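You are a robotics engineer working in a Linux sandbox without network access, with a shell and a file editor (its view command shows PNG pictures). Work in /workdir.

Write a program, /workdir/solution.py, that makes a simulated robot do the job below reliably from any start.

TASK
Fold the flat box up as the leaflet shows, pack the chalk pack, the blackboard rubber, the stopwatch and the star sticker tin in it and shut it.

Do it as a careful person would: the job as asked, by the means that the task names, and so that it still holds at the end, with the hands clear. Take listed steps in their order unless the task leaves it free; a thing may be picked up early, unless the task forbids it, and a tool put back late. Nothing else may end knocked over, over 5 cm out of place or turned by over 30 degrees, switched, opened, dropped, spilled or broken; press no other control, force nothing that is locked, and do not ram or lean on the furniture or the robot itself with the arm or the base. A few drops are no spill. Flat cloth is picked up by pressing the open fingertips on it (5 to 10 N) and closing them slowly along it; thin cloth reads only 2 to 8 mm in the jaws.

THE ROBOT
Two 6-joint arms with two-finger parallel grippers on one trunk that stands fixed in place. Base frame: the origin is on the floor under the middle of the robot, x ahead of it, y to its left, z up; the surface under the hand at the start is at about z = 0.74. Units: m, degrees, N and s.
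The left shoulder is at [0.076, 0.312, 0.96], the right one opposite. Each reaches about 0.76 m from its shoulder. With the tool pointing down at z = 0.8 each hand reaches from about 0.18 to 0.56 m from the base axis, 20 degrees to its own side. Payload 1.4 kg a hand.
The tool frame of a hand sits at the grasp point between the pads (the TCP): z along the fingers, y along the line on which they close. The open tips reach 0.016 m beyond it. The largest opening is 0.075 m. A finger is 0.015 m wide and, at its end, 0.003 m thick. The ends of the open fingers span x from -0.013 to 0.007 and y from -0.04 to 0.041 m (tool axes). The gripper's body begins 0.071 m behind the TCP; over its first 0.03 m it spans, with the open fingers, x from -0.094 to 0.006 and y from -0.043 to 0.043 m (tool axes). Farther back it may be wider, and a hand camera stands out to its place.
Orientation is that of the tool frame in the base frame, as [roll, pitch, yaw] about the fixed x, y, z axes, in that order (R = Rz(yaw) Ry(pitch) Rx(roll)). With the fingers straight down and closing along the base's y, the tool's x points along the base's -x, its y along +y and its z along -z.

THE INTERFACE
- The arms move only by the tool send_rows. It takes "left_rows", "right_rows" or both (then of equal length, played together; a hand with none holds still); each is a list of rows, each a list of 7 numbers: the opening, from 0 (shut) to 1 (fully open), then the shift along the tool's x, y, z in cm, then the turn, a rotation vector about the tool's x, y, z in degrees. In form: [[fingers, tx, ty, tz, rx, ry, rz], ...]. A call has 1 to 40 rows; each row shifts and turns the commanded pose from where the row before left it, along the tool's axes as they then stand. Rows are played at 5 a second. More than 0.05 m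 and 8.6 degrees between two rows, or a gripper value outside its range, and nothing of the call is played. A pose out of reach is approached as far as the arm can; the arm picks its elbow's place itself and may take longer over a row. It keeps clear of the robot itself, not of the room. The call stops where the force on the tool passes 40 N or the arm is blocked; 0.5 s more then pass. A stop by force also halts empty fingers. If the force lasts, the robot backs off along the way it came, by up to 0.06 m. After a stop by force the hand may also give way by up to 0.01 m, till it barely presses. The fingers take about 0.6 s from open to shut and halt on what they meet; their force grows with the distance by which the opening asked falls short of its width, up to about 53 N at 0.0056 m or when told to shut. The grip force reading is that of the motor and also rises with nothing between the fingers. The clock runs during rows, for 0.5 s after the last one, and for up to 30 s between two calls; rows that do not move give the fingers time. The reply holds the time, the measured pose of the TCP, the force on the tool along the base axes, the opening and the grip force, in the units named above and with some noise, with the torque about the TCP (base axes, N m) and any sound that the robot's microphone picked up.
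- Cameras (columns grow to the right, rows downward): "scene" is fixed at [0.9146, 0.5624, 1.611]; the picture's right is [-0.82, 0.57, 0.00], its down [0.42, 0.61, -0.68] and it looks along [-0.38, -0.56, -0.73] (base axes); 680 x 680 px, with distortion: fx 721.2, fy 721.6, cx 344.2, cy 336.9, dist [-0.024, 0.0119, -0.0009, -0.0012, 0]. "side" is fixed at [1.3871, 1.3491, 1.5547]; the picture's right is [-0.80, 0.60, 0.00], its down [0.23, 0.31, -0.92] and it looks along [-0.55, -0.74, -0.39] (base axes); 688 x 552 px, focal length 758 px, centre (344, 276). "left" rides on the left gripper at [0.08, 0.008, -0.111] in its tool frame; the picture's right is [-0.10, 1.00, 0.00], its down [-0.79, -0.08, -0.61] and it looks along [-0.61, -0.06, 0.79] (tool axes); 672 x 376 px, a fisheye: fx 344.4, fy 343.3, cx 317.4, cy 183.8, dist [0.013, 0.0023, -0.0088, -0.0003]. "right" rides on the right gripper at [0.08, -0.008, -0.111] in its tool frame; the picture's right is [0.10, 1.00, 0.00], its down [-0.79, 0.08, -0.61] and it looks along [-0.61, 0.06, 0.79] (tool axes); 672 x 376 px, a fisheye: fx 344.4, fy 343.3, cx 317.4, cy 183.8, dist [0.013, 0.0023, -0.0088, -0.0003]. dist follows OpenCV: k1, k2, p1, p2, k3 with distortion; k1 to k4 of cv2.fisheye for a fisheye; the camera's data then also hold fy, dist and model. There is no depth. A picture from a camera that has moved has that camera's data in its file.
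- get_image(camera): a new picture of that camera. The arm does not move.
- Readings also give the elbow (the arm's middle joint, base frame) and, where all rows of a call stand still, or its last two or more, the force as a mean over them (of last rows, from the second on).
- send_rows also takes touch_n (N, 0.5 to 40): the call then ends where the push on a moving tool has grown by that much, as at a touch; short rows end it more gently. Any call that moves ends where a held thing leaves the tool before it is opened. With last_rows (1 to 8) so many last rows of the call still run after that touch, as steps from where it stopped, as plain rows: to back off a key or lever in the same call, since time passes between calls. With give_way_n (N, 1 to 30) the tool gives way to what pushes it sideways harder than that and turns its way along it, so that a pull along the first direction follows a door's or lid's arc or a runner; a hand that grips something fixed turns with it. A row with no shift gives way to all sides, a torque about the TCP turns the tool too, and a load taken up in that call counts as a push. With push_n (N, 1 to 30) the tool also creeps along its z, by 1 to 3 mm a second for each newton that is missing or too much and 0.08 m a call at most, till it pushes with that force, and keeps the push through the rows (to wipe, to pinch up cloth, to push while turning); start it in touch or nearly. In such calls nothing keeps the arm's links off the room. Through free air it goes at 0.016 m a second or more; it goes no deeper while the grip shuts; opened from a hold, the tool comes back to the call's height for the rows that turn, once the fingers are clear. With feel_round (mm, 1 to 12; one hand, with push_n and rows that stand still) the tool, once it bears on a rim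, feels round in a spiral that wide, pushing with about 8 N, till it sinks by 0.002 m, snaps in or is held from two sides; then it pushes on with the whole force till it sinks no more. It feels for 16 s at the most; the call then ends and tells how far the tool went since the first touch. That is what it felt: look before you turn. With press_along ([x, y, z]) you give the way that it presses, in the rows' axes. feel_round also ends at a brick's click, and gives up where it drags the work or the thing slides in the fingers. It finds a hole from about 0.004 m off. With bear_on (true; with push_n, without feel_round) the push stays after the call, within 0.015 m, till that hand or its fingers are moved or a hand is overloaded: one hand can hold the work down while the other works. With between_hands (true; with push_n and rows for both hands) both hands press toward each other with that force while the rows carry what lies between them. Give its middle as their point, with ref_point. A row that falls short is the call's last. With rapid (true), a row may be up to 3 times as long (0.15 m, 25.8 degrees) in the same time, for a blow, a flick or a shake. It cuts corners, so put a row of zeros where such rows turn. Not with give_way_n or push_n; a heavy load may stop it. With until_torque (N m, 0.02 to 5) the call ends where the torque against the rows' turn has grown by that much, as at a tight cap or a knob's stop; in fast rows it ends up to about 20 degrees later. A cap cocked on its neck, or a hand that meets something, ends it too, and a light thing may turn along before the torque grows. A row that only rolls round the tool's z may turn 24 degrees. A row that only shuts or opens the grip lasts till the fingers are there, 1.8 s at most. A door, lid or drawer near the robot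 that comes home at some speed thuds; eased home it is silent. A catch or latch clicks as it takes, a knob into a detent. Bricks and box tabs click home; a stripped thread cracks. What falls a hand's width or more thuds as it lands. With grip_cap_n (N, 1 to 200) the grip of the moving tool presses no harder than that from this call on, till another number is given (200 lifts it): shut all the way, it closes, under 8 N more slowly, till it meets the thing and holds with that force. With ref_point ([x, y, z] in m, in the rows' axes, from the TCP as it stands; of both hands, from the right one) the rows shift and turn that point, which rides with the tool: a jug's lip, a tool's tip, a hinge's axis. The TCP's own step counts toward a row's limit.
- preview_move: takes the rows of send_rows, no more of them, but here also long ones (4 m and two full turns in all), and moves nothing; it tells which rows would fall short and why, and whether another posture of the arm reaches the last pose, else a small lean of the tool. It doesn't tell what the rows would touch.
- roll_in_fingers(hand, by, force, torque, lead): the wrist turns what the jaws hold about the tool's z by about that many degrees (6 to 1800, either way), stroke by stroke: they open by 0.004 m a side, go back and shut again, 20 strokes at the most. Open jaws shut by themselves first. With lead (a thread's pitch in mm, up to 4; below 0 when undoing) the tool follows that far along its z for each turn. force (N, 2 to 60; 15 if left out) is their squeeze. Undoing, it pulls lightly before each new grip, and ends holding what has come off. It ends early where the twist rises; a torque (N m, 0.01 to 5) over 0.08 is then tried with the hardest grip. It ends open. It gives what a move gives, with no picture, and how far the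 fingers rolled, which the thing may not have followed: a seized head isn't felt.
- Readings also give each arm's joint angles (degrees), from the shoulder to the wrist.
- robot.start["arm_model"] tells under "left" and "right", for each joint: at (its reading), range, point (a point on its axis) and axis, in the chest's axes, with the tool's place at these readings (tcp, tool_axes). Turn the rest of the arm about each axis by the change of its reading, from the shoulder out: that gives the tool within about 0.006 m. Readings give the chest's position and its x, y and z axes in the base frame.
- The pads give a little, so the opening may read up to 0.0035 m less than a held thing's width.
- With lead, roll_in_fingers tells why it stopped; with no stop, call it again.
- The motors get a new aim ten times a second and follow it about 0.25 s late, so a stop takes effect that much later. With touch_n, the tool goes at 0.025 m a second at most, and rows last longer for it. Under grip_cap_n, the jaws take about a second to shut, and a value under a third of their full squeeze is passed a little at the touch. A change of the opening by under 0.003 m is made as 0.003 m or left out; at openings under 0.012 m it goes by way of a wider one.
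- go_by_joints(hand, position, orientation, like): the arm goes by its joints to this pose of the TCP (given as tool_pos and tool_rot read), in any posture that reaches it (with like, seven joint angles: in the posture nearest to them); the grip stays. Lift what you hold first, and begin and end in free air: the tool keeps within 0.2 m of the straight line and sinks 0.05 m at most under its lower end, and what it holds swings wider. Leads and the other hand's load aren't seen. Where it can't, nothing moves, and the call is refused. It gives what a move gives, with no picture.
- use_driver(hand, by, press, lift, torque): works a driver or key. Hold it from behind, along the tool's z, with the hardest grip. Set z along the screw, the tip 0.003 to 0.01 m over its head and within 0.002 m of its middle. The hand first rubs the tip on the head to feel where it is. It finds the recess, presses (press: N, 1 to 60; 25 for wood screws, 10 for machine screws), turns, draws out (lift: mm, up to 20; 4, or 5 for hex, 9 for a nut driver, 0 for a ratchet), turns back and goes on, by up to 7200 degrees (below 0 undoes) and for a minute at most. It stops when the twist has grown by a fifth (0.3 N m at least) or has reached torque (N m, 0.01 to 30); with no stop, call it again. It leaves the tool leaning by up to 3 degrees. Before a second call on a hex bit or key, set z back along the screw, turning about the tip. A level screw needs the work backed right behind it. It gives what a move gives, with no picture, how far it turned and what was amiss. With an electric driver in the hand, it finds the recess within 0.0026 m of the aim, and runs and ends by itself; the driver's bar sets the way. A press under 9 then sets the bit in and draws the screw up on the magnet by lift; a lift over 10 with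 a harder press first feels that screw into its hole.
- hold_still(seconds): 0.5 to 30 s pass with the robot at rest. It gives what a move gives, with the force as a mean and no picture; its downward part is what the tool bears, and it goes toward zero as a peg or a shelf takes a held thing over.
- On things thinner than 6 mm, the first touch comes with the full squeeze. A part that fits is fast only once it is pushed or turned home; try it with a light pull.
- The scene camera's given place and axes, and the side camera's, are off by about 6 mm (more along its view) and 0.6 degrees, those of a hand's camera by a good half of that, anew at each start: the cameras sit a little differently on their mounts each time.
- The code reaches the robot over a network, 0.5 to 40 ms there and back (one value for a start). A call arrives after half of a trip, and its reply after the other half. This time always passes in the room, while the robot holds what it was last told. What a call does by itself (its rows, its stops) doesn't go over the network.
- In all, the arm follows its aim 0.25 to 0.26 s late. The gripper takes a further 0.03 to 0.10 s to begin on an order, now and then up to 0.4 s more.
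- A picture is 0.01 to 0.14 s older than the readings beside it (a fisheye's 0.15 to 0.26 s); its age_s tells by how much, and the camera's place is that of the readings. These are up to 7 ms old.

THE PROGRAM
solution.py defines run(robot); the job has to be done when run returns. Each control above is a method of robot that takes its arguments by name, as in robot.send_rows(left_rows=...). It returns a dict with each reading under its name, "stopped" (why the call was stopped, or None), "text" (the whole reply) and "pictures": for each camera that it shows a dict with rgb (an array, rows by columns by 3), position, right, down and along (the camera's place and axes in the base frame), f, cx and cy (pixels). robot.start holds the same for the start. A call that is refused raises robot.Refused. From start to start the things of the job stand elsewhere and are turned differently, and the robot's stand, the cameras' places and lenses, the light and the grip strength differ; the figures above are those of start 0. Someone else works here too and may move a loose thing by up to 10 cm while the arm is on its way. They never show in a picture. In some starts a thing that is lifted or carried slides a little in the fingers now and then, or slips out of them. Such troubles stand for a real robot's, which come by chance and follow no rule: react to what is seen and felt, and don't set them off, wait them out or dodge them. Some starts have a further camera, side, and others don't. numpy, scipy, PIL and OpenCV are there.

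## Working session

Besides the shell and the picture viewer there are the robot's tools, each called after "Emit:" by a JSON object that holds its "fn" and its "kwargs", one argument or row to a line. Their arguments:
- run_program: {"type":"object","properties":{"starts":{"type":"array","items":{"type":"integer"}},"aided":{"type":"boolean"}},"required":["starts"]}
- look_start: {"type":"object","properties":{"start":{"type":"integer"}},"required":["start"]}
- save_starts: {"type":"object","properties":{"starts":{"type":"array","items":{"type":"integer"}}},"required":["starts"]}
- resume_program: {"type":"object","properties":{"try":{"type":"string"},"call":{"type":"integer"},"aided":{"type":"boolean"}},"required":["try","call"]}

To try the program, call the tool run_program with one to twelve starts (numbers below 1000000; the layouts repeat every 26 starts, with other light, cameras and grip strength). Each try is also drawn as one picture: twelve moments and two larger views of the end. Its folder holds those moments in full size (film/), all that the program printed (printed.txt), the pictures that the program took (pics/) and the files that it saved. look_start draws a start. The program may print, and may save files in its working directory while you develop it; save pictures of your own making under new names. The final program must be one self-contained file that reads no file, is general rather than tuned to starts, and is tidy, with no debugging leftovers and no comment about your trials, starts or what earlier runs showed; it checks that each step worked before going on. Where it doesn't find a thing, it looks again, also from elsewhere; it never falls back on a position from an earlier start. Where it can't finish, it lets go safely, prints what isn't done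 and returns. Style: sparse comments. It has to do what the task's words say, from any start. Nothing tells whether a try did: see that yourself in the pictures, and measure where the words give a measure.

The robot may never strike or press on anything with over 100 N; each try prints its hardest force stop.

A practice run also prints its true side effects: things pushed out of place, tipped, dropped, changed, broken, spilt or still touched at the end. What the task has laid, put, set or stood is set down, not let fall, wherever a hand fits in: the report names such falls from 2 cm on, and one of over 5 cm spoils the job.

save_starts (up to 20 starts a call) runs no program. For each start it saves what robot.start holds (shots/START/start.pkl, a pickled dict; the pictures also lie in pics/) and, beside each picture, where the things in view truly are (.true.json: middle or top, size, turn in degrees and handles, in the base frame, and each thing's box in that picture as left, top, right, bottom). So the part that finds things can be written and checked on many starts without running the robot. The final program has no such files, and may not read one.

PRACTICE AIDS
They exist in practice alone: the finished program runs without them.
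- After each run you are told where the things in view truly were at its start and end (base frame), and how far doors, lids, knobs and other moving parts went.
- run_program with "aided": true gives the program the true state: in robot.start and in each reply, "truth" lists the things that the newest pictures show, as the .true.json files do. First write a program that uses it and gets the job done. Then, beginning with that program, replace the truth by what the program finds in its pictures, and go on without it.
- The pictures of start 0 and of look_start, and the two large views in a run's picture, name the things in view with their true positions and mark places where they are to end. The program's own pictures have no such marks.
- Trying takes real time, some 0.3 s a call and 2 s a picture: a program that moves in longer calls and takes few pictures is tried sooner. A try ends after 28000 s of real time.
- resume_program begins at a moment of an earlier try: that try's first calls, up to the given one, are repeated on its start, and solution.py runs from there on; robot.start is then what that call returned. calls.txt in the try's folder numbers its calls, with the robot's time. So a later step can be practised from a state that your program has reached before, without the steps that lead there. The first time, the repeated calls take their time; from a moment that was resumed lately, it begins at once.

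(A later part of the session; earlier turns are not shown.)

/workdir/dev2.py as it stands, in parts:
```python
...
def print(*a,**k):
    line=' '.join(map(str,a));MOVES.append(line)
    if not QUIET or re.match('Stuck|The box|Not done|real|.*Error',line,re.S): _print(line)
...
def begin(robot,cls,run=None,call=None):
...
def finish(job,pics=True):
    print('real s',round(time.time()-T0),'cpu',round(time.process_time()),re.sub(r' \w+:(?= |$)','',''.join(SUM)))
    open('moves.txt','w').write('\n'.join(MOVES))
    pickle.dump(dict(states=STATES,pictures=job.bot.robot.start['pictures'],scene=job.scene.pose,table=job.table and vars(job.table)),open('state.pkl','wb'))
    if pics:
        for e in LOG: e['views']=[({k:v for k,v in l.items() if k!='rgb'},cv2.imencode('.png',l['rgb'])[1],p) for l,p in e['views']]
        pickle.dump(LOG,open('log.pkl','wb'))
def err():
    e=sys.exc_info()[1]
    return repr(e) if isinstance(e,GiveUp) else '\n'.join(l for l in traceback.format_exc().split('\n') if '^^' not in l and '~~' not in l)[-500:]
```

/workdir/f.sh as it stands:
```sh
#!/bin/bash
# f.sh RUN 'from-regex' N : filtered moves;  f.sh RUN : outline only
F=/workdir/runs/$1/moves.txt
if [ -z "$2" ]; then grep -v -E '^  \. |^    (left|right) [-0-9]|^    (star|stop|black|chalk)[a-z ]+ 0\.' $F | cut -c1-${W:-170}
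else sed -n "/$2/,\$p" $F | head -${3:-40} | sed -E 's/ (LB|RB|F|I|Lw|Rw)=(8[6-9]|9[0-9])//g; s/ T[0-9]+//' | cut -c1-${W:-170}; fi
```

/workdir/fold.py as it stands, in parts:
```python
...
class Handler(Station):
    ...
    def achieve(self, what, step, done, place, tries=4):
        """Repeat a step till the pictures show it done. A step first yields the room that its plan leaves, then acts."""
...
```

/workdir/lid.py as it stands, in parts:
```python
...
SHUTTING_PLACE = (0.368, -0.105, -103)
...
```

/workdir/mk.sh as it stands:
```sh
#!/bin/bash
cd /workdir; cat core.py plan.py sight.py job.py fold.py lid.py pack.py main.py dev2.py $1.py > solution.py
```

```bash
cd /workdir && cat sight.py
```

```text
# ---------------------------------------------------------------- seeing the box

HALF_OUTLINES = {
    'side': [(150.8, -83), (150.8, 83)],
    'front ear': [(149.5, -84), (149, -125), (139, -142), (104.5, -142), (104.5, -86)],
    'back ear': [(104.5, 86), (104.5, 138.5), (140, 138.5), (149, 122), (149.5, 84)],
    'wing': [(99, 142), (117.5, 154), (137.8, 186), (137.8, 274), (99, 289)],
    'front': [(102, -88), (102, -135)],
    'inner': [(98.5, -143), (96.5, -190.5), (75, -190.5), (39, -193), (0, -190.5)],
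    'back': [(102, 88), (102, 135)],
    'tuck': [(92, 300), (82, 338.5), (0, 338.5)],
}
NAMES = list(PANELS)
EXTENTS = np.array([PANELS[name][3] for name in NAMES], float)


def _edges():
    """Short pieces of the blank's cut edges and creases: panel, the panel hinged there, middle, way along, way out."""
    lines = [('base', 'base', (s * 41, -79.5), (s * 72, -79.5)) for s in (-1, 1)]
    for name, (parent, out, distance, (x0, x1, y0, y1)) in PANELS.items():
        if parent:
            ends = [(out[0] * distance, y) for y in (y0, y1)] if out[0] else [(x, out[1] * distance) for x in (x0, x1)]
            lines.append((parent, name, *ends))
    for part, half in HALF_OUTLINES.items():
        for s, side in ((-1, 'left'), (1, 'right')):
            name = part if part in PANELS else f'{side} {part}'
            lines += [(name, None, (s * a[0], a[1]), (s * b[0], b[1])) for a, b in zip(half, half[1:])]
    pieces = []
    for name, hinged, a, b in lines:
        a, b = np.array([*a, MID]), np.array([*b, MID])
        n = max(1, round(np.linalg.norm(b - a) / 14))
        out = np.cross(unit(b - a), Z)
        out *= np.sign(out[:2] @ (a[:2] - EXTENTS[NAMES.index(name)].reshape(2, 2).mean(1))) * (hinged is None)
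        pieces += [(NAMES.index(name), NAMES.index(hinged or name), a + (b - a) * (i + 0.5) / n, unit(b - a), out)
                   for i in range(n)]
    beside_slots = [piece[2][1] == -86.5 and 32 < abs(piece[2][0]) < 80 for piece in pieces]
    return (np.array(column)[~np.array(beside_slots)] for column in zip(*pieces))


OWNER, HINGED, SPOTS, TANGENTS, OUTWARD = _edges()
IS_CUT = OUTWARD.any(1)
PITCH = 0.5  # mm between the samples of a profile across an edge


def panel_frames(box):
    return tuple(np.array(part) for part in zip(*(box.frame(name) for name in NAMES)))


def family(name):
    return [name] + [kin for child in NAMES if PANELS[child][0] == name for kin in family(child)]


def belongs(names):
    return np.isin(OWNER, [NAMES.index(name) for name in names])


def sample(image, uv):
    flat = np.clip(uv, -9, 9999).reshape(-1, uv.shape[-2], 2).astype(np.float32)
    values = cv2.remap(image, flat, None, cv2.INTER_LINEAR, borderValue=(np.nan,) * 3)
    return values.reshape(uv.shape[:-1] + image.shape[2:])


def credit(strength):
    """How much an edge response of about 1 or more speaks for an edge there; nothing where the view is blocked."""
    return np.nan_to_num(strength / (1 + np.abs(strength)) - 0.4)


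class View:
    def __init__(self, picture):
        self.lens = picture
        self.pose = camera_pose(picture)
        self.rgb = picture['rgb'].astype(np.float32)
        self.soft = cv2.GaussianBlur(self.rgb, (0, 0), 1.5)
        self.warm = self.soft[..., 0] > 1.15 * self.soft[..., 2] + 5
        size, self.play = (11, 0.5) if picture.get('model') == 'fisheye' else (5, 0.06)
        self.foreign = cv2.morphologyEx((~self.warm).astype(np.uint8), cv2.MORPH_OPEN, np.ones((size, size)))
        self.near_card = cv2.dilate(1 - self.foreign, np.ones((7, 7))).astype(np.float32)
        self.tone = self.card_tone = self.tone_without(self.foreign)

    def tone_without(self, mask):
        tone = np.log(self.rgb + 10)
        tone[cv2.dilate(mask, np.ones((5, 5))) > 0] = np.nan
        return tone

    def hidden_by(self, balls, radii):
        """Take only these balls to block the view, and whatever else isn't card or wood to lie behind the box."""
        offsets, mask = (balls - self.pose[0]) @ self.pose[1], np.zeros_like(self.foreign)
        sizes = 1.1 * self.lens['f'] * np.arcsin(np.minimum(radii / np.linalg.norm(offsets, axis=1), 1))
        for uv, size in zip(self.project(balls)[offsets[:, 2] > 0], sizes[offsets[:, 2] > 0]):
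            cv2.circle(mask, uv.astype(int).tolist(), int(size), 1, -1)
        self.tone = self.tone_without(self.foreign * mask)
        return self

    def turned(self, w):
        view = copy.copy(self)
        view.pose = self.pose[0], spin(w) @ self.pose[1]
        return view

    def project(self, points, pose=None):
        position, axes = pose or self.pose
        x, y, z = np.moveaxis((points - position) @ axes, -1, 0)
        k = [*self.lens.get('dist', ()), 0, 0, 0, 0, 0]
        if self.lens.get('model') == 'fisheye':
            r = np.hypot(x, y) + 1e-12
            a = np.minimum(np.arctan2(r, z), 1.5)
            gain = a * np.polyval([k[3], k[2], k[1], k[0], 1], a * a) / r
            u, v = x * gain, y * gain
        else:
            x, y = np.clip(np.array([x, y]) / np.maximum(z, 1e-3), -1.2, 1.2)
            r = x * x + y * y
            gain = np.polyval([k[4], k[1], k[0], 1], r)
            u = x * gain + 2 * k[2] * x * y + k[3] * (r + 2 * x * x)
            v = y * gain + k[2] * (r + 2 * y * y) + 2 * k[3] * x * y
        return np.stack([self.lens['cx'] + self.lens['f'] * u, self.lens['cy'] + self.lens.get('fy', self.lens['f']) * v], -1)

    def shows(self, points):
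        uv = self.project(points)
        return ((uv > 4) & (uv < np.array(self.rgb.shape[1::-1]) - 5)).all(-1)


class Edges:
    """The pieces of edge that a view should show of a box, with what the picture holds across each of them."""

    def __init__(self, view, box, chosen=True, in_picture=True):
        self.view = view
        R, t = panel_frames(box)
        eye = np.einsum('nij,ni->nj', R, view.pose[0] - t) / MM
        sight = unit(eye[OWNER] - SPOTS)
        spots = SPOTS + Z * (MID * np.sign(sight[:, 2]) * ((sight * OUTWARD).sum(1) < 0.15))[:, None]
        points = np.einsum('nij,nj->ni', R[OWNER], spots * MM) + t[OWNER]
        near = np.einsum('kij,nki->nkj', R, points[:, None] - t) / MM
        share = (MID - near[..., 2]) / (eye[:, 2] - near[..., 2] + 1e-9)
        hit = (near + share[..., None] * (eye - near))[..., :2]
        hidden = ((hit > EXTENTS[:, ::2] + 1) & (hit < EXTENTS[:, 1::2] - 1)).all(-1) & (share > 0.008)
        slant = np.linalg.norm(np.cross(sight, TANGENTS), axis=1)
        is_line = ~IS_CUT & (np.einsum('ni,ni->n', R[OWNER, :, 2], R[HINGED, :, 2]) > 0.85)
        shown = ~hidden.any(1) & (slant > 0.35) & ~(is_line & (np.abs(sight[:, 2]) < 0.4 * slant))
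        self.index = np.flatnonzero(chosen & shown & (view.shows(points) | (not in_picture)))
        self.spots, self.points, self.owner = spots[self.index], points[self.index], OWNER[self.index]
        self.tangents = np.einsum('nij,nj->ni', R[self.owner], TANGENTS[self.index])
        self.is_line = is_line[self.index]
        self.is_face = ((sight * OUTWARD).sum(1) > 0.35)[self.index]
        self.uv = view.project(self.points)
        self.along = view.project(self.points + self.tangents * MM) - self.uv
        self.normal = unit(self.along[:, ::-1] * [1, -1])
        across = unit(np.cross(self.tangents, self.points - view.pose[0]))
        self.scale = np.abs(((view.project(self.points + across * MM) - self.uv) * self.normal).sum(1))

    def strength(self, reach):
        """Edge response up to `reach` mm to either side: a dark band for an open crease, else flutes or a change of colour."""
        n = round(reach / PITCH)
        if not len(self.index):
            return np.zeros((0, 2 * n + 1))
        across = np.arange(-n - 18, n + 19)[:, None, None] * PITCH * (self.normal * self.scale[:, None])[:, None, None]
        uv = self.uv[:, None, None] + across + np.linspace(-6, 6, 7)[:, None] * self.along[:, None, None]
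        strips = sample(self.view.tone, np.swapaxes(uv, 1, 2))
        profile, ripple = strips.mean(1), strips.mean(3).std(1)

        def blur(values, mm, order=0):
            return ndimage.gaussian_filter1d(values, mm / PITCH, 1, order, truncate=2.3)

        band = (blur(profile, 4) - blur(profile, 2)).mean(2) / 0.008
        change = blur(np.sqrt((blur(profile, 1.1, 1) ** 2).mean(2)), 1.2) / 0.007
        flutes = np.maximum(blur(ripple, 1.3) - blur(ripple, 4), 0) / 0.006
        change = np.where(self.is_face[:, None], 0.8 * blur(change, 1) + flutes, change)
        near_card = sample(self.view.near_card, uv[:, :, 3])
        return (np.where(self.is_line[:, None], band, change) * near_card)[:, 18:-18]

    def shares(self):
        """Pieces that fall on one another in the picture share what it shows there."""
        apart = self.uv[:, None] - self.uv
        across = np.abs((apart * self.normal).sum(-1)) < 3 * self.scale
        along = np.abs((apart * self.along).sum(-1)) < 7 * (self.along ** 2).sum(1)
        return 1 / (across & along & (np.abs(self.normal @ self.normal.T) > 0.95)).sum(0).clip(1)

    def match(self, reach):
        strength = self.strength(reach)
        self.seen = np.isfinite(strength).mean(1) > 0.6
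        strength = np.nan_to_num(strength)
        rows, n = np.arange(len(strength)), strength.shape[1] // 2
        best = (strength * (1 - 0.4 * np.linspace(-1, 1, 2 * n + 1) ** 2))[:, 1:-1].argmax(1) + 1
        a, b, c = (strength[rows, best + i] for i in (-1, 0, 1))
        self.offset = (best - n + np.clip(0.5 * (a - c) / np.minimum(a - 2 * b + c, -1e-6), -2, 2)) * PITCH
        self.found = self.seen & (b > 0.7) & (np.abs(self.offset) < reach - PITCH)
        self.weight = self.found * self.shares() * np.minimum(b / 2, 1) / np.hypot(0.8, 0.4 / self.scale)
        return self

    def shifts(self, points=None, pose=None):
        uv = self.view.project(self.points if points is None else points, pose)
        return ((uv - self.uv) * self.normal).sum(1) / self.scale

    def misses(self, points=None, pose=None):
        return (self.shifts(points, pose) - self.offset) * self.weight

    def carried(self, frames):
        R, t = frames
        return np.einsum('nij,nj->ni', R[self.owner], self.spots * MM) + t[self.owner]


def table_grid(corner, shape, cell, height=TABLE):
    i, j = np.mgrid[:shape[0], :shape[1]]
    return np.stack([corner[0] + i * cell, corner[1] + j * cell, np.full(shape, height)], -1)


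def search(view, box, radius, yaws, cell=0.002):
    """Slide and turn the box's low edges over the picture as it lies on the table; gives the best place."""
    n, border = round(radius / cell), round(0.42 / cell)
    corner = box.origin[:2] - (n + border) * cell
    image = sample(view.card_tone, view.project(table_grid(corner, (2 * (n + border) + 1,) * 2, cell, TABLE + 0.003)))
    blocked = cv2.dilate(np.isnan(image[..., 0]).astype(np.uint8), np.ones((7, 7))) > 0
    image = np.nan_to_num(image)
    i, j = np.mgrid[-6:7, -6:7] * cell / MM
    maps = {}
    for k in range(18):
        c, s = heading(10 * k)[:2]
        across, window = j * c - i * s, np.exp(-0.5 * ((i * c + j * s) / 5) ** 2)
        narrow, wide, fine = (w / w.sum() for w in (window * np.exp(-0.5 * (across / mm) ** 2) for mm in (2.3, 4.6, 1.6)))
        band = cv2.filter2D(image.mean(2), -1, wide - narrow) / 0.008
        change = np.sqrt((cv2.filter2D(image, -1, fine * across / 1.6 ** 2) ** 2).mean(2)) / 0.012
        for is_line, strength in ((True, band), (False, change)):
            maps[k, is_line] = cv2.blur(np.where(blocked, 0, credit(strength) + 0.2 * is_line), (2, 2)).astype(np.float32)
    best = -np.inf, box
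    eye = view.pose[0]
    for yaw in yaws:
        turned = box.at(box.origin, box.yaw + yaw)
        edges = Edges(view, turned, in_picture=False)
        ends = np.array([edges.points, edges.points + edges.tangents * MM])
        ends = eye + (ends - eye) * ((eye[2] - TABLE - 0.003) / (eye[2] - ends[..., 2:]))
        bins = np.rint(np.degrees(np.arctan2(*(ends[1] - ends[0]).T[1::-1])) / 10).astype(int) % 18
        cells = np.rint((ends[0, :, :2] - box.origin[:2]) / cell).astype(int)
        low = (edges.points[:, 2] < TABLE + 0.06) & (np.abs(cells) < border).all(1)
        total = np.zeros((2 * n + 1,) * 2, np.float32)
        for (a, b), k, is_line in zip(cells[low] + border, bins[low], edges.is_line[low]):
            total += maps[k, is_line][a:a + 2 * n + 1, b:b + 2 * n + 1]
        if total.max() > best[0]:
            shift = (np.array(np.unravel_index(total.argmax(), total.shape)) - n) * cell
            best = total.max(), box.at(box.origin + [*shift, 0], turned.yaw)
    return best


def soften(misses, scale):
    return np.sign(misses) * scale * np.sqrt(np.log1p((misses / scale) ** 2))


def shifted(box, d):
    """The box moved by mm along the table and turned by degrees."""
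    return box.at(box.origin + [d[0] * MM, d[1] * MM, 0], box.yaw + d[2])


def best_shift(views, box, chosen, reach=60):
    grid = np.mgrid[-30:31:2, -30:31:2, -9:9.1:1].reshape(3, -1).T
    total = -((grid / [12, 12, 4]) ** 2).sum(1)
    for view in views:
        edges = Edges(view, box, chosen)
        credits = ndimage.maximum_filter1d(credit(edges.strength(reach)), 3, 1)
        credits[:, [0, -1]] = 0
        slopes = np.array([edges.shifts(edges.carried(panel_frames(shifted(box, d)))) for d in np.eye(3)])
        for row, slope in zip(credits, slopes.T):
            total += row.take(np.rint((grid @ slope + reach) / PITCH).astype(int), mode='clip')
    return shifted(box, grid[total.argmax()])


def evidence(views, box, chosen=True):
    edges = [Edges(view, box, chosen) for view in views]
    return sum(credit(e.strength(1)).max(1, initial=-1) @ e.shares() for e in edges)


def best_angle(views, box, name, doubt, chosen):
    """The fold's likeliest angle, and by how much rival angles leave it in doubt."""
    angles = box.angles[name] + np.arange(-2 * doubt, 2 * doubt + 1, 1.5 if name in ('back', 'lid') else 2.5)
    angles = angles[(angles > (-65 if 'ear' in name else -6)) & (angles < {'inner': 100, 'back': 92, 'lid': 94}.get(name, 125))]
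    scores = [evidence(views, box.folded({name: angle}), chosen) for angle in angles] - 0.4 * ((angles - box.angles[name]) / doubt) ** 2
    best = angles[scores.argmax()]
    return box.folded({name: best}), np.sqrt(np.average((angles - best) ** 2, weights=np.exp(1.5 * (scores - scores.max()))))


def refine(views, box, doubts, chosen):
    """Fit the box's place and folds to the nearest edges, with a little play in each camera's aim."""
    prior = np.r_[20, 20, 6, list(doubts.values()), np.repeat([view.play for view in views], 3)]
    first = 3 + len(doubts)

    def model(d):
        return shifted(box, d).folded({name: box.angles[name] + change for name, change in zip(doubts, d[3:])})

    def aimed(d):
        return [view.turned(np.radians(w)) for view, w in zip(views, d[first:].reshape(-1, 3))]

    def misses(d):
        frames = panel_frames(model(d))
        return np.concatenate([soften(e.misses(e.carried(frames), view.pose), reach / 3) / 2
< truncated lines 293-434 >
... (np.linalg.norm(grid - box.origin, axis=-1) < 0.08)
        hull = cv2.convexHull(np.argwhere(bare)[:, ::-1].astype(np.int32))
        hull = cv2.fillConvexPoly(np.zeros(top.shape, np.uint8), hull, 1)
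        self.inset = (ndimage.distance_transform_edt(hull) - ndimage.distance_transform_edt(1 - hull)) * self.CELL
        far = (np.hypot(grid[..., 0], grid[..., 1]) > 0.62) & (grid[..., 0] > 0.5 + 0.2 * grid[..., 1])
        self.clearance = ndimage.distance_transform_edt(top | ~far) * self.CELL

    def _read(self, chart, points):
        cells = (points[..., :2] - self.CORNER).reshape(-1, 2).T / self.CELL
        return ndimage.map_coordinates(chart, cells, order=1, mode='nearest').reshape(points.shape[:-1])

    def support(self, points):
        return self._read(self.inset, points)

    def distance(self, points):
        clearance = self._read(self.clearance, points)
        return clearance + 0.25 * (points[..., 2] - TABLE) * np.minimum(clearance / 0.02, 1)


class Thing:
    """An upright block or disc, known by its colour. `origin` is the middle of its underside."""

    def __init__(self, size, colour, is_round=False, colour_from=0):
        self.size, self.colour, self.is_round, self.colour_from = np.array(size, float), colour, is_round, colour_from
        self.origin, self.yaw = TABLE * Z, 0

    def at(self, origin, yaw):
        thing = copy.copy(self)
        thing.origin, thing.yaw = np.array(origin, float), yaw
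        return thing

    def point(self, p):
        return self.origin + np.asarray(p, float) @ turn(Z, self.yaw).T * MM

    def outline(self, bottom=0):
        ring = np.array([heading(a)[:2] for a in range(0, 360, 15)])
        if not self.is_round:
            ring /= np.abs(ring).max(1, keepdims=True)
        return self.point([(*(self.size[:2] / 2 * spot), z) for spot in ring for z in (bottom, self.size[2])])

    def distance(self, points):
        p = np.abs((points - self.origin) @ turn(Z, self.yaw) / MM - Z * self.size[2] / 2)
        if self.is_round:
            p = np.stack([np.hypot(p[..., 0], p[..., 1]), 0 * p[..., 0], p[..., 2]], -1)
        return np.linalg.norm(np.maximum(p - self.size / 2, 0), axis=-1) * MM

    def fitted(self, views, radius, yaws, cell):
        """Where its silhouette best covers its colour, and how well: up to 1, for each view that shows it whole."""
        n, half = round(radius / cell), round((np.hypot(*self.size[:2]) / 2 + 40) * MM / cell)
        height = self.origin[2] + self.size[2] * MM
        grid = table_grid(self.origin[:2] - (n + half) * cell, (2 * (n + half) + 1,) * 2, cell, height)
        charts = [np.nan_to_num(sample(self.colour(view).astype(np.float32), view.project(grid))) for view in views]
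        best = -np.inf, self
        for yaw in yaws:
            points, total = self.at(self.origin, self.yaw + yaw).outline(self.colour_from), 0
            for view, chart in zip(views, charts):
                eye = view.pose[0]
                shadow = eye + (points - eye) * ((eye[2] - height) / (eye[2] - points[:, 2:]))
                hull = cv2.convexHull(np.rint(16 * ((shadow - self.origin)[:, 1::-1] / cell + half)).astype(np.int32))
                shape = cv2.fillConvexPoly(np.zeros((2 * half + 1,) * 2, np.float32), hull, 1, shift=4)
                rim = shape - cv2.GaussianBlur(shape, (0, 0), 0.008 / cell)
                total = total + cv2.matchTemplate(chart, rim / np.abs(rim).sum(), cv2.TM_CCORR)
            if total.max() > best[0]:
                shift = (np.array(np.unravel_index(total.argmax(), total.shape)) - n) * cell
                best = total.max(), self.at(self.origin + [*shift, 0], self.yaw + yaw)
        return best

    def found(self, views, radius, turns=90):
        """The thing at its place within `radius` of here, and how sure that is."""
        thing = self.fitted(views, radius, [0] if self.is_round else range(-turns, turns, 5), 0.004)[1]
        score, thing = thing.fitted(views, 0.012, [0] if self.is_round else np.arange(-4, 4.1, 1), 0.001)
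        return thing, score


TRAY = Thing((240, 210, 12), lambda view: 1.0 * is_blue(view.soft) - view.warm)
```

```bash
cd /workdir && grep -E '^ *1136\b' runs/082_start6*/calls.txt | cut -c1-200; W=150 ./f.sh 082_start6 | tail -22; ls runs | tail -12
```

```text
1136 1518.5 s get_image
creasing the tuck at (357,-93,208)
  look v3 s0.69 #930 t1265 d(1,-6)+1 B=34/33 lid=4/4 tk=104/104
folding in the left wing at (354,-89,208)
  look v3 s0.72 #949 t1293 d(-5,-3)+1 F=93/90 I=94/90
  look v5 s0.82 #992 t1374 d(-5,-2)+1 B=28/28 lid=4/5 Lw=70/69
packing the star sticker tin at (350,-103,273)
    star sticker tin 16 28
  look v2 s0.75 #1028 t1411 d(-7,-4)+1 I=94/90
packing the stopwatch at (353,-105,273)
    stopwatch 13 19
  look v3 s0.81 #1064 t1444 d(-7,-3)+1 I=95/90
packing the blackboard rubber at (351,-105,273)
    blackboard rubber 13 10
  look v3 s0.76 #1100 t1482 d(-7,-4)+1 I=95/90
packing the chalk pack at (352,-105,273)
    chalk pack 11 0
  look v3 s0.84 #1136 t1518 d(-7,-3)+1 I=94/90
shutting the lid at (352,-105,273)
  look v3 s0.74 #1155 t1536 d(-3,-6)+2 I=97/90
  look v3 s0.80 #1168 t1550 d(-3,-4)+1
Stuck at: the box is out of sight. Not done: shutting it.
real s 2818 cpu 244  lb:dddd rfe:c! lfe:! lbe:c fw:c!!! bw:c t:c lw:c sl:c
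078_start14
079_start14
080_start14
081_start14
082_start0
082_start1
082_start10
082_start19
082_start24
082_start5
082_start6
082_start9
```

```bash
cd /workdir && sed -i 's/^SHUTTING_PLACE = .*/SHUTTING_PLACE = (0.35, -0.1, -100)/' lid.py && cat > x5.py <<'E'
def run(robot):
    global VERBOSE
    job=begin(robot,Packer,'082_start6',1136);job.tray_home=None;VERBOSE=True
    try:
        job.achieve('shutting the lid', job.shut_lid, lambda now: now['back'] + now['lid'] > 176 and now['tuck'] > 80, SHUTTING_PLACE, 1)
    except Exception: print(err())
    finally: finish(job)
E
./mk.sh x5; python -c "import solution"
```

```text
(no output)
```

Emit:
{"fn": "resume_program", "kwargs": {
  "try": "082_start6",
  "call": 1136,
  "aided": true
}}

```text
start 6: the program ran to its end; ended at 1586 s after 71 calls; force stops 0; side effects: none; picture: runs/083_start6/film.png
truly, at the start (base frame, m): flat box middle [0.339, -0.198, 0.741], turned -73.0 degrees; chalk pack middle [0.557, 0.215, 0.754], turned -90.0 degrees; flat box inside top [0.341, -0.198, 0.743], turned -73.0 degrees; blackboard rubber middle [0.464, 0.218, 0.754], turned -97.0 degrees; stopwatch middle [0.551, 0.102, 0.753], turned -83.0 degrees; star sticker tin middle [0.456, 0.109, 0.753], turned -108.0 degrees; flat box left side middle [0.302, -0.078, 0.741], turned to 0.0 degrees (shut 90.0, open 0.0); flat box left back ear middle [0.408, -0.045, 0.741], turned to 0.0 degrees (shut 90.0, open 0.0); flat box left front ear middle [0.194, -0.111, 0.741], turned to 0.0 degrees (shut 90.0, open 0.0); flat box back wall middle [0.445, -0.165, 0.741], turned to 0.0 degrees (shut 90.0, open 0.0); flat box front wall middle [0.233, -0.231, 0.741], turned to 0.0 degrees (shut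 90.0, open 0.0); flat box wall top middle [0.206, -0.24, 0.741], turned to -0.0 degrees (shut 90.0, open 0.0); flat box inner wall middle [0.18, -0.248, 0.741], turned to -0.0 degrees (shut 90.0, open 0.0); flat box right side middle [0.376, -0.319, 0.741], turned to 0.0 degrees (shut 90.0, open 0.0); flat box left lid wing middle [0.515, -0.022, 0.741], turned to 0.0 degrees (shut 90.0, open 0.0); flat box lid middle [0.547, -0.134, 0.741], turned to 0.0 degrees (shut 90.0, open 0.0)
truly, at the end (base frame, m): flat box middle [0.333, -0.093, 0.741], turned -104.0 degrees; chalk pack middle [0.323, -0.039, 0.753], turned 76.0 degrees; flat box inside top [0.335, -0.093, 0.743], turned -104.0 degrees; blackboard rubber middle [0.383, -0.055, 0.753], turned 77.0 degrees; stopwatch middle [0.301, -0.136, 0.752], turned -155.0 degrees; star sticker tin middle [0.354, -0.157, 0.752], turned 121.0 degrees; flat box right lid wing middle [0.311, -0.188, 0.768], turned to 87.9 degrees (shut 90.0, open 0.0); flat box right side middle [0.308, -0.191, 0.766], turned to 90.3 degrees (shut 90.0, open 0.0); flat box left side middle [0.358, 0.005, 0.766], turned to 90.3 degrees (shut 90.0, open 0.0); flat box left lid wing middle [0.359, 0.001, 0.768], turned to 87.9 degrees (shut 90.0, open 0.0); flat box right back ear middle [0.395, -0.185, 0.766], turned to 90.0 degrees (shut 90.0, open 0.0); flat box lid middle [0.338, -0.094, 0.788], turned to 92.2 degrees (shut 90.0, open 0.0); flat box left front ear middle [0.27, -0.003, 0.766], turned to 89.6 degrees (shut 90.0, open 0.0); flat box right front ear middle [0.234, -0.142, 0.766], turned to 89.6 degrees (shut 90.0, open 0.0); flat box back wall middle [0.417, -0.114, 0.766], turned to 89.9 degrees (shut 90.0, open 0.0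); flat box wall top middle [0.252, -0.072, 0.791], turned to 81.2 degrees (shut 90.0, open 0.0)
truly, parts that move: flat box left side turns from 90 (shut) to 0 (open) degrees: 0 at the start, 0 to 160.6 on the way, 90.3 at the end; flat box left back ear turns from 90 (shut) to 0 (open) degrees: 0 at the start, -78 to 152.1 on the way, 90 at the end; flat box left front ear turns from 90 (shut) to 0 (open) degrees: 0 at the start, -78 to 139.9 on the way, 89.6 at the end; flat box back wall turns from 90 (shut) to 0 (open) degrees: 0 at the start, -0.2 to 90.5 on the way, 89.9 at the end; flat box front wall turns from 90 (shut) to 0 (open) degrees: 0 at the start, -3.4 to 90.7 on the way, 89.5 at the end; flat box wall top turns from 90 (shut) to 0 (open) degrees: -0 at the start, -0.1 to 98.5 on the way, 81.2 at the end; flat box inner wall turns from 90 (shut) to 0 (open) degrees: -0 at the start, -0.1 to 110.4 on the way, 97.9 at the end; flat box right side turns from 90 (shut) to 0 (open) degrees: 0 at the start, 0 to 148.3 on the way, 90.3 at the end
shutting the lid at (352,-105,273)
  . #1138 d(-7,-3)+1 I=90 T82 |l (-80,-80,86) F(6,3,0) w36
  . #1140 d(-7,-3)+1 I=90 T82 |r (324,-33,205) F(0,-1,0) w58
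  . #1144 d(-7,-3)+1 I=90 T82 |l (-81,-82,25) F(0,0,1) w36
  . #1146 d(-7,-2)+1 I=90 T82 |l (-83,-83,23) F(-2,0,2) w8
  . #1148 d(-5,-4)+2 I=90 T82 |l (-82,-84,21) F(2,1,8) w8
  . #1150 d(-5,-4)+2 I=90 T81 |l (-81,-82,78) F(1,0,-2) w30
  look v3 s0.70 (351,-99,-100) #1155 t1534 d(-5,-4)+2 I=95/90
  . #1157 d(-5,-4)+2 I=90 T81 |l (-150,17,154) F(1,1,-1) w0
  . #1159 d(-5,-4)+2 I=90 Rw=75 T81 |r (103,286,107) F(1,-3,0) w61
  . #1163 d(-5,-4)+2 Rw=75 |r (69,301,44) F(1,1,2) w61
  . #1165 d(-5,-4)+2 B=30 lid=5 tk=104 |r (70,289,59) F(-2,10,-1) w61
  . #1167 d(-4,-5)+2 B=43 lid=6 tk=104 |r (69,250,104) F(-1,6,-1) w61
  . #1169 d(-4,-5)+2 B=57 lid=8 tk=104 |r (69,199,137) F(-1,6,-1) w61
  . #1171 d(-4,-5)+2 B=72 lid=11 tk=104 |r (69,136,154) F(0,4,0) w61
  . #1173 d(-4,-5)+2 B=85 lid=12 tk=104 |r (69,78,157) F(0,7,1) w61
  . #1175 d(-4,-6)+1 B=90 lid=21 tk=104 |r (69,44,150) F(1,7,0) w61
  . #1177 d(-4,-10)-0 B=90 lid=20 tk=104 |l (-112,18,142) F(-4,-9,-2) w0 |r (69,42,149) F(0,6,2) w51
  . #1179 d(-5,-17)-2 B=90 lid=19 tk=104 Lw=90 Rw=96 |l (-97,14,143) F(0,3,1) w0 |r (66,38,149) F(2,5,1) w43
  . #1181 d(-5,-20)-2 B=90 lid=23 tk=104 Lw=92 Rw=96 |l (-97,3,133) F(2,9,1) w0 |r (65,28,143) F(1,6,2) w43
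  . #1183 d(-5,-20)-2 lid=28 tk=104 Lw=91 Rw=96 |l (-99,-10,123) F(-1,4,2) w0 |r (63,20,136) F(2,5,2) w46
  . #1185 d(-5,-20)-2 tk=104 Lw=90 Rw=98 |l (-101,-23,111) F(0,7,1) w0 |r (62,13,127) F(3,4,2) w46
  . #1187 d(-5,-20)-3 lid=42 tk=104 Lw=87 Rw=102 |l (-102,-33,96) F(-2,3,2) w0 |r (61,7,118) F(3,4,2) w47
  . #1189 d(-4,-18)-4 lid=49 tk=104 Lw=88 Rw=106 |l (-103,-38,81) F(-4,-1,3) w0 |r (59,3,107) F(2,6,5) w48
  . #1191 d(-3,-18)-4 B=90 lid=62 tk=104 Lw=88 Rw=88 |l (-163,-26,96) F(2,4,-1) w0 |r (64,-5,88) F(2,-4,2) w52
  . #1193 d(-3,-18)-4 lid=70 tk=104 |r (66,-8,76) F(-2,3,5) w52
  . #1195 d(-3,-18)-4 lid=81 tk=103 |r (70,-13,62) F(-1,1,4) w52
  . #1197 d(-3,-18)-4 tk=103 |r (76,-17,48) F(0,0,6) w52
  . #1199 d(-3,-18)-4 tk=103 |r (76,-17,46) F(0,2,21) w52
  . #1200 d(-3,-18)-4 tk=103
  . #1202 d(-3,-18)-4 |r (72,-15,119) F(0,-1,-2) w52
  look v3 s0.55 (340,-98,-105) #1207 t1586 d(-3,-8)+1 B=90/90 lid=92/92 tk=98/103? Lw=88/88 Rw=88/88
real s 2381 cpu 9  sl:c
```

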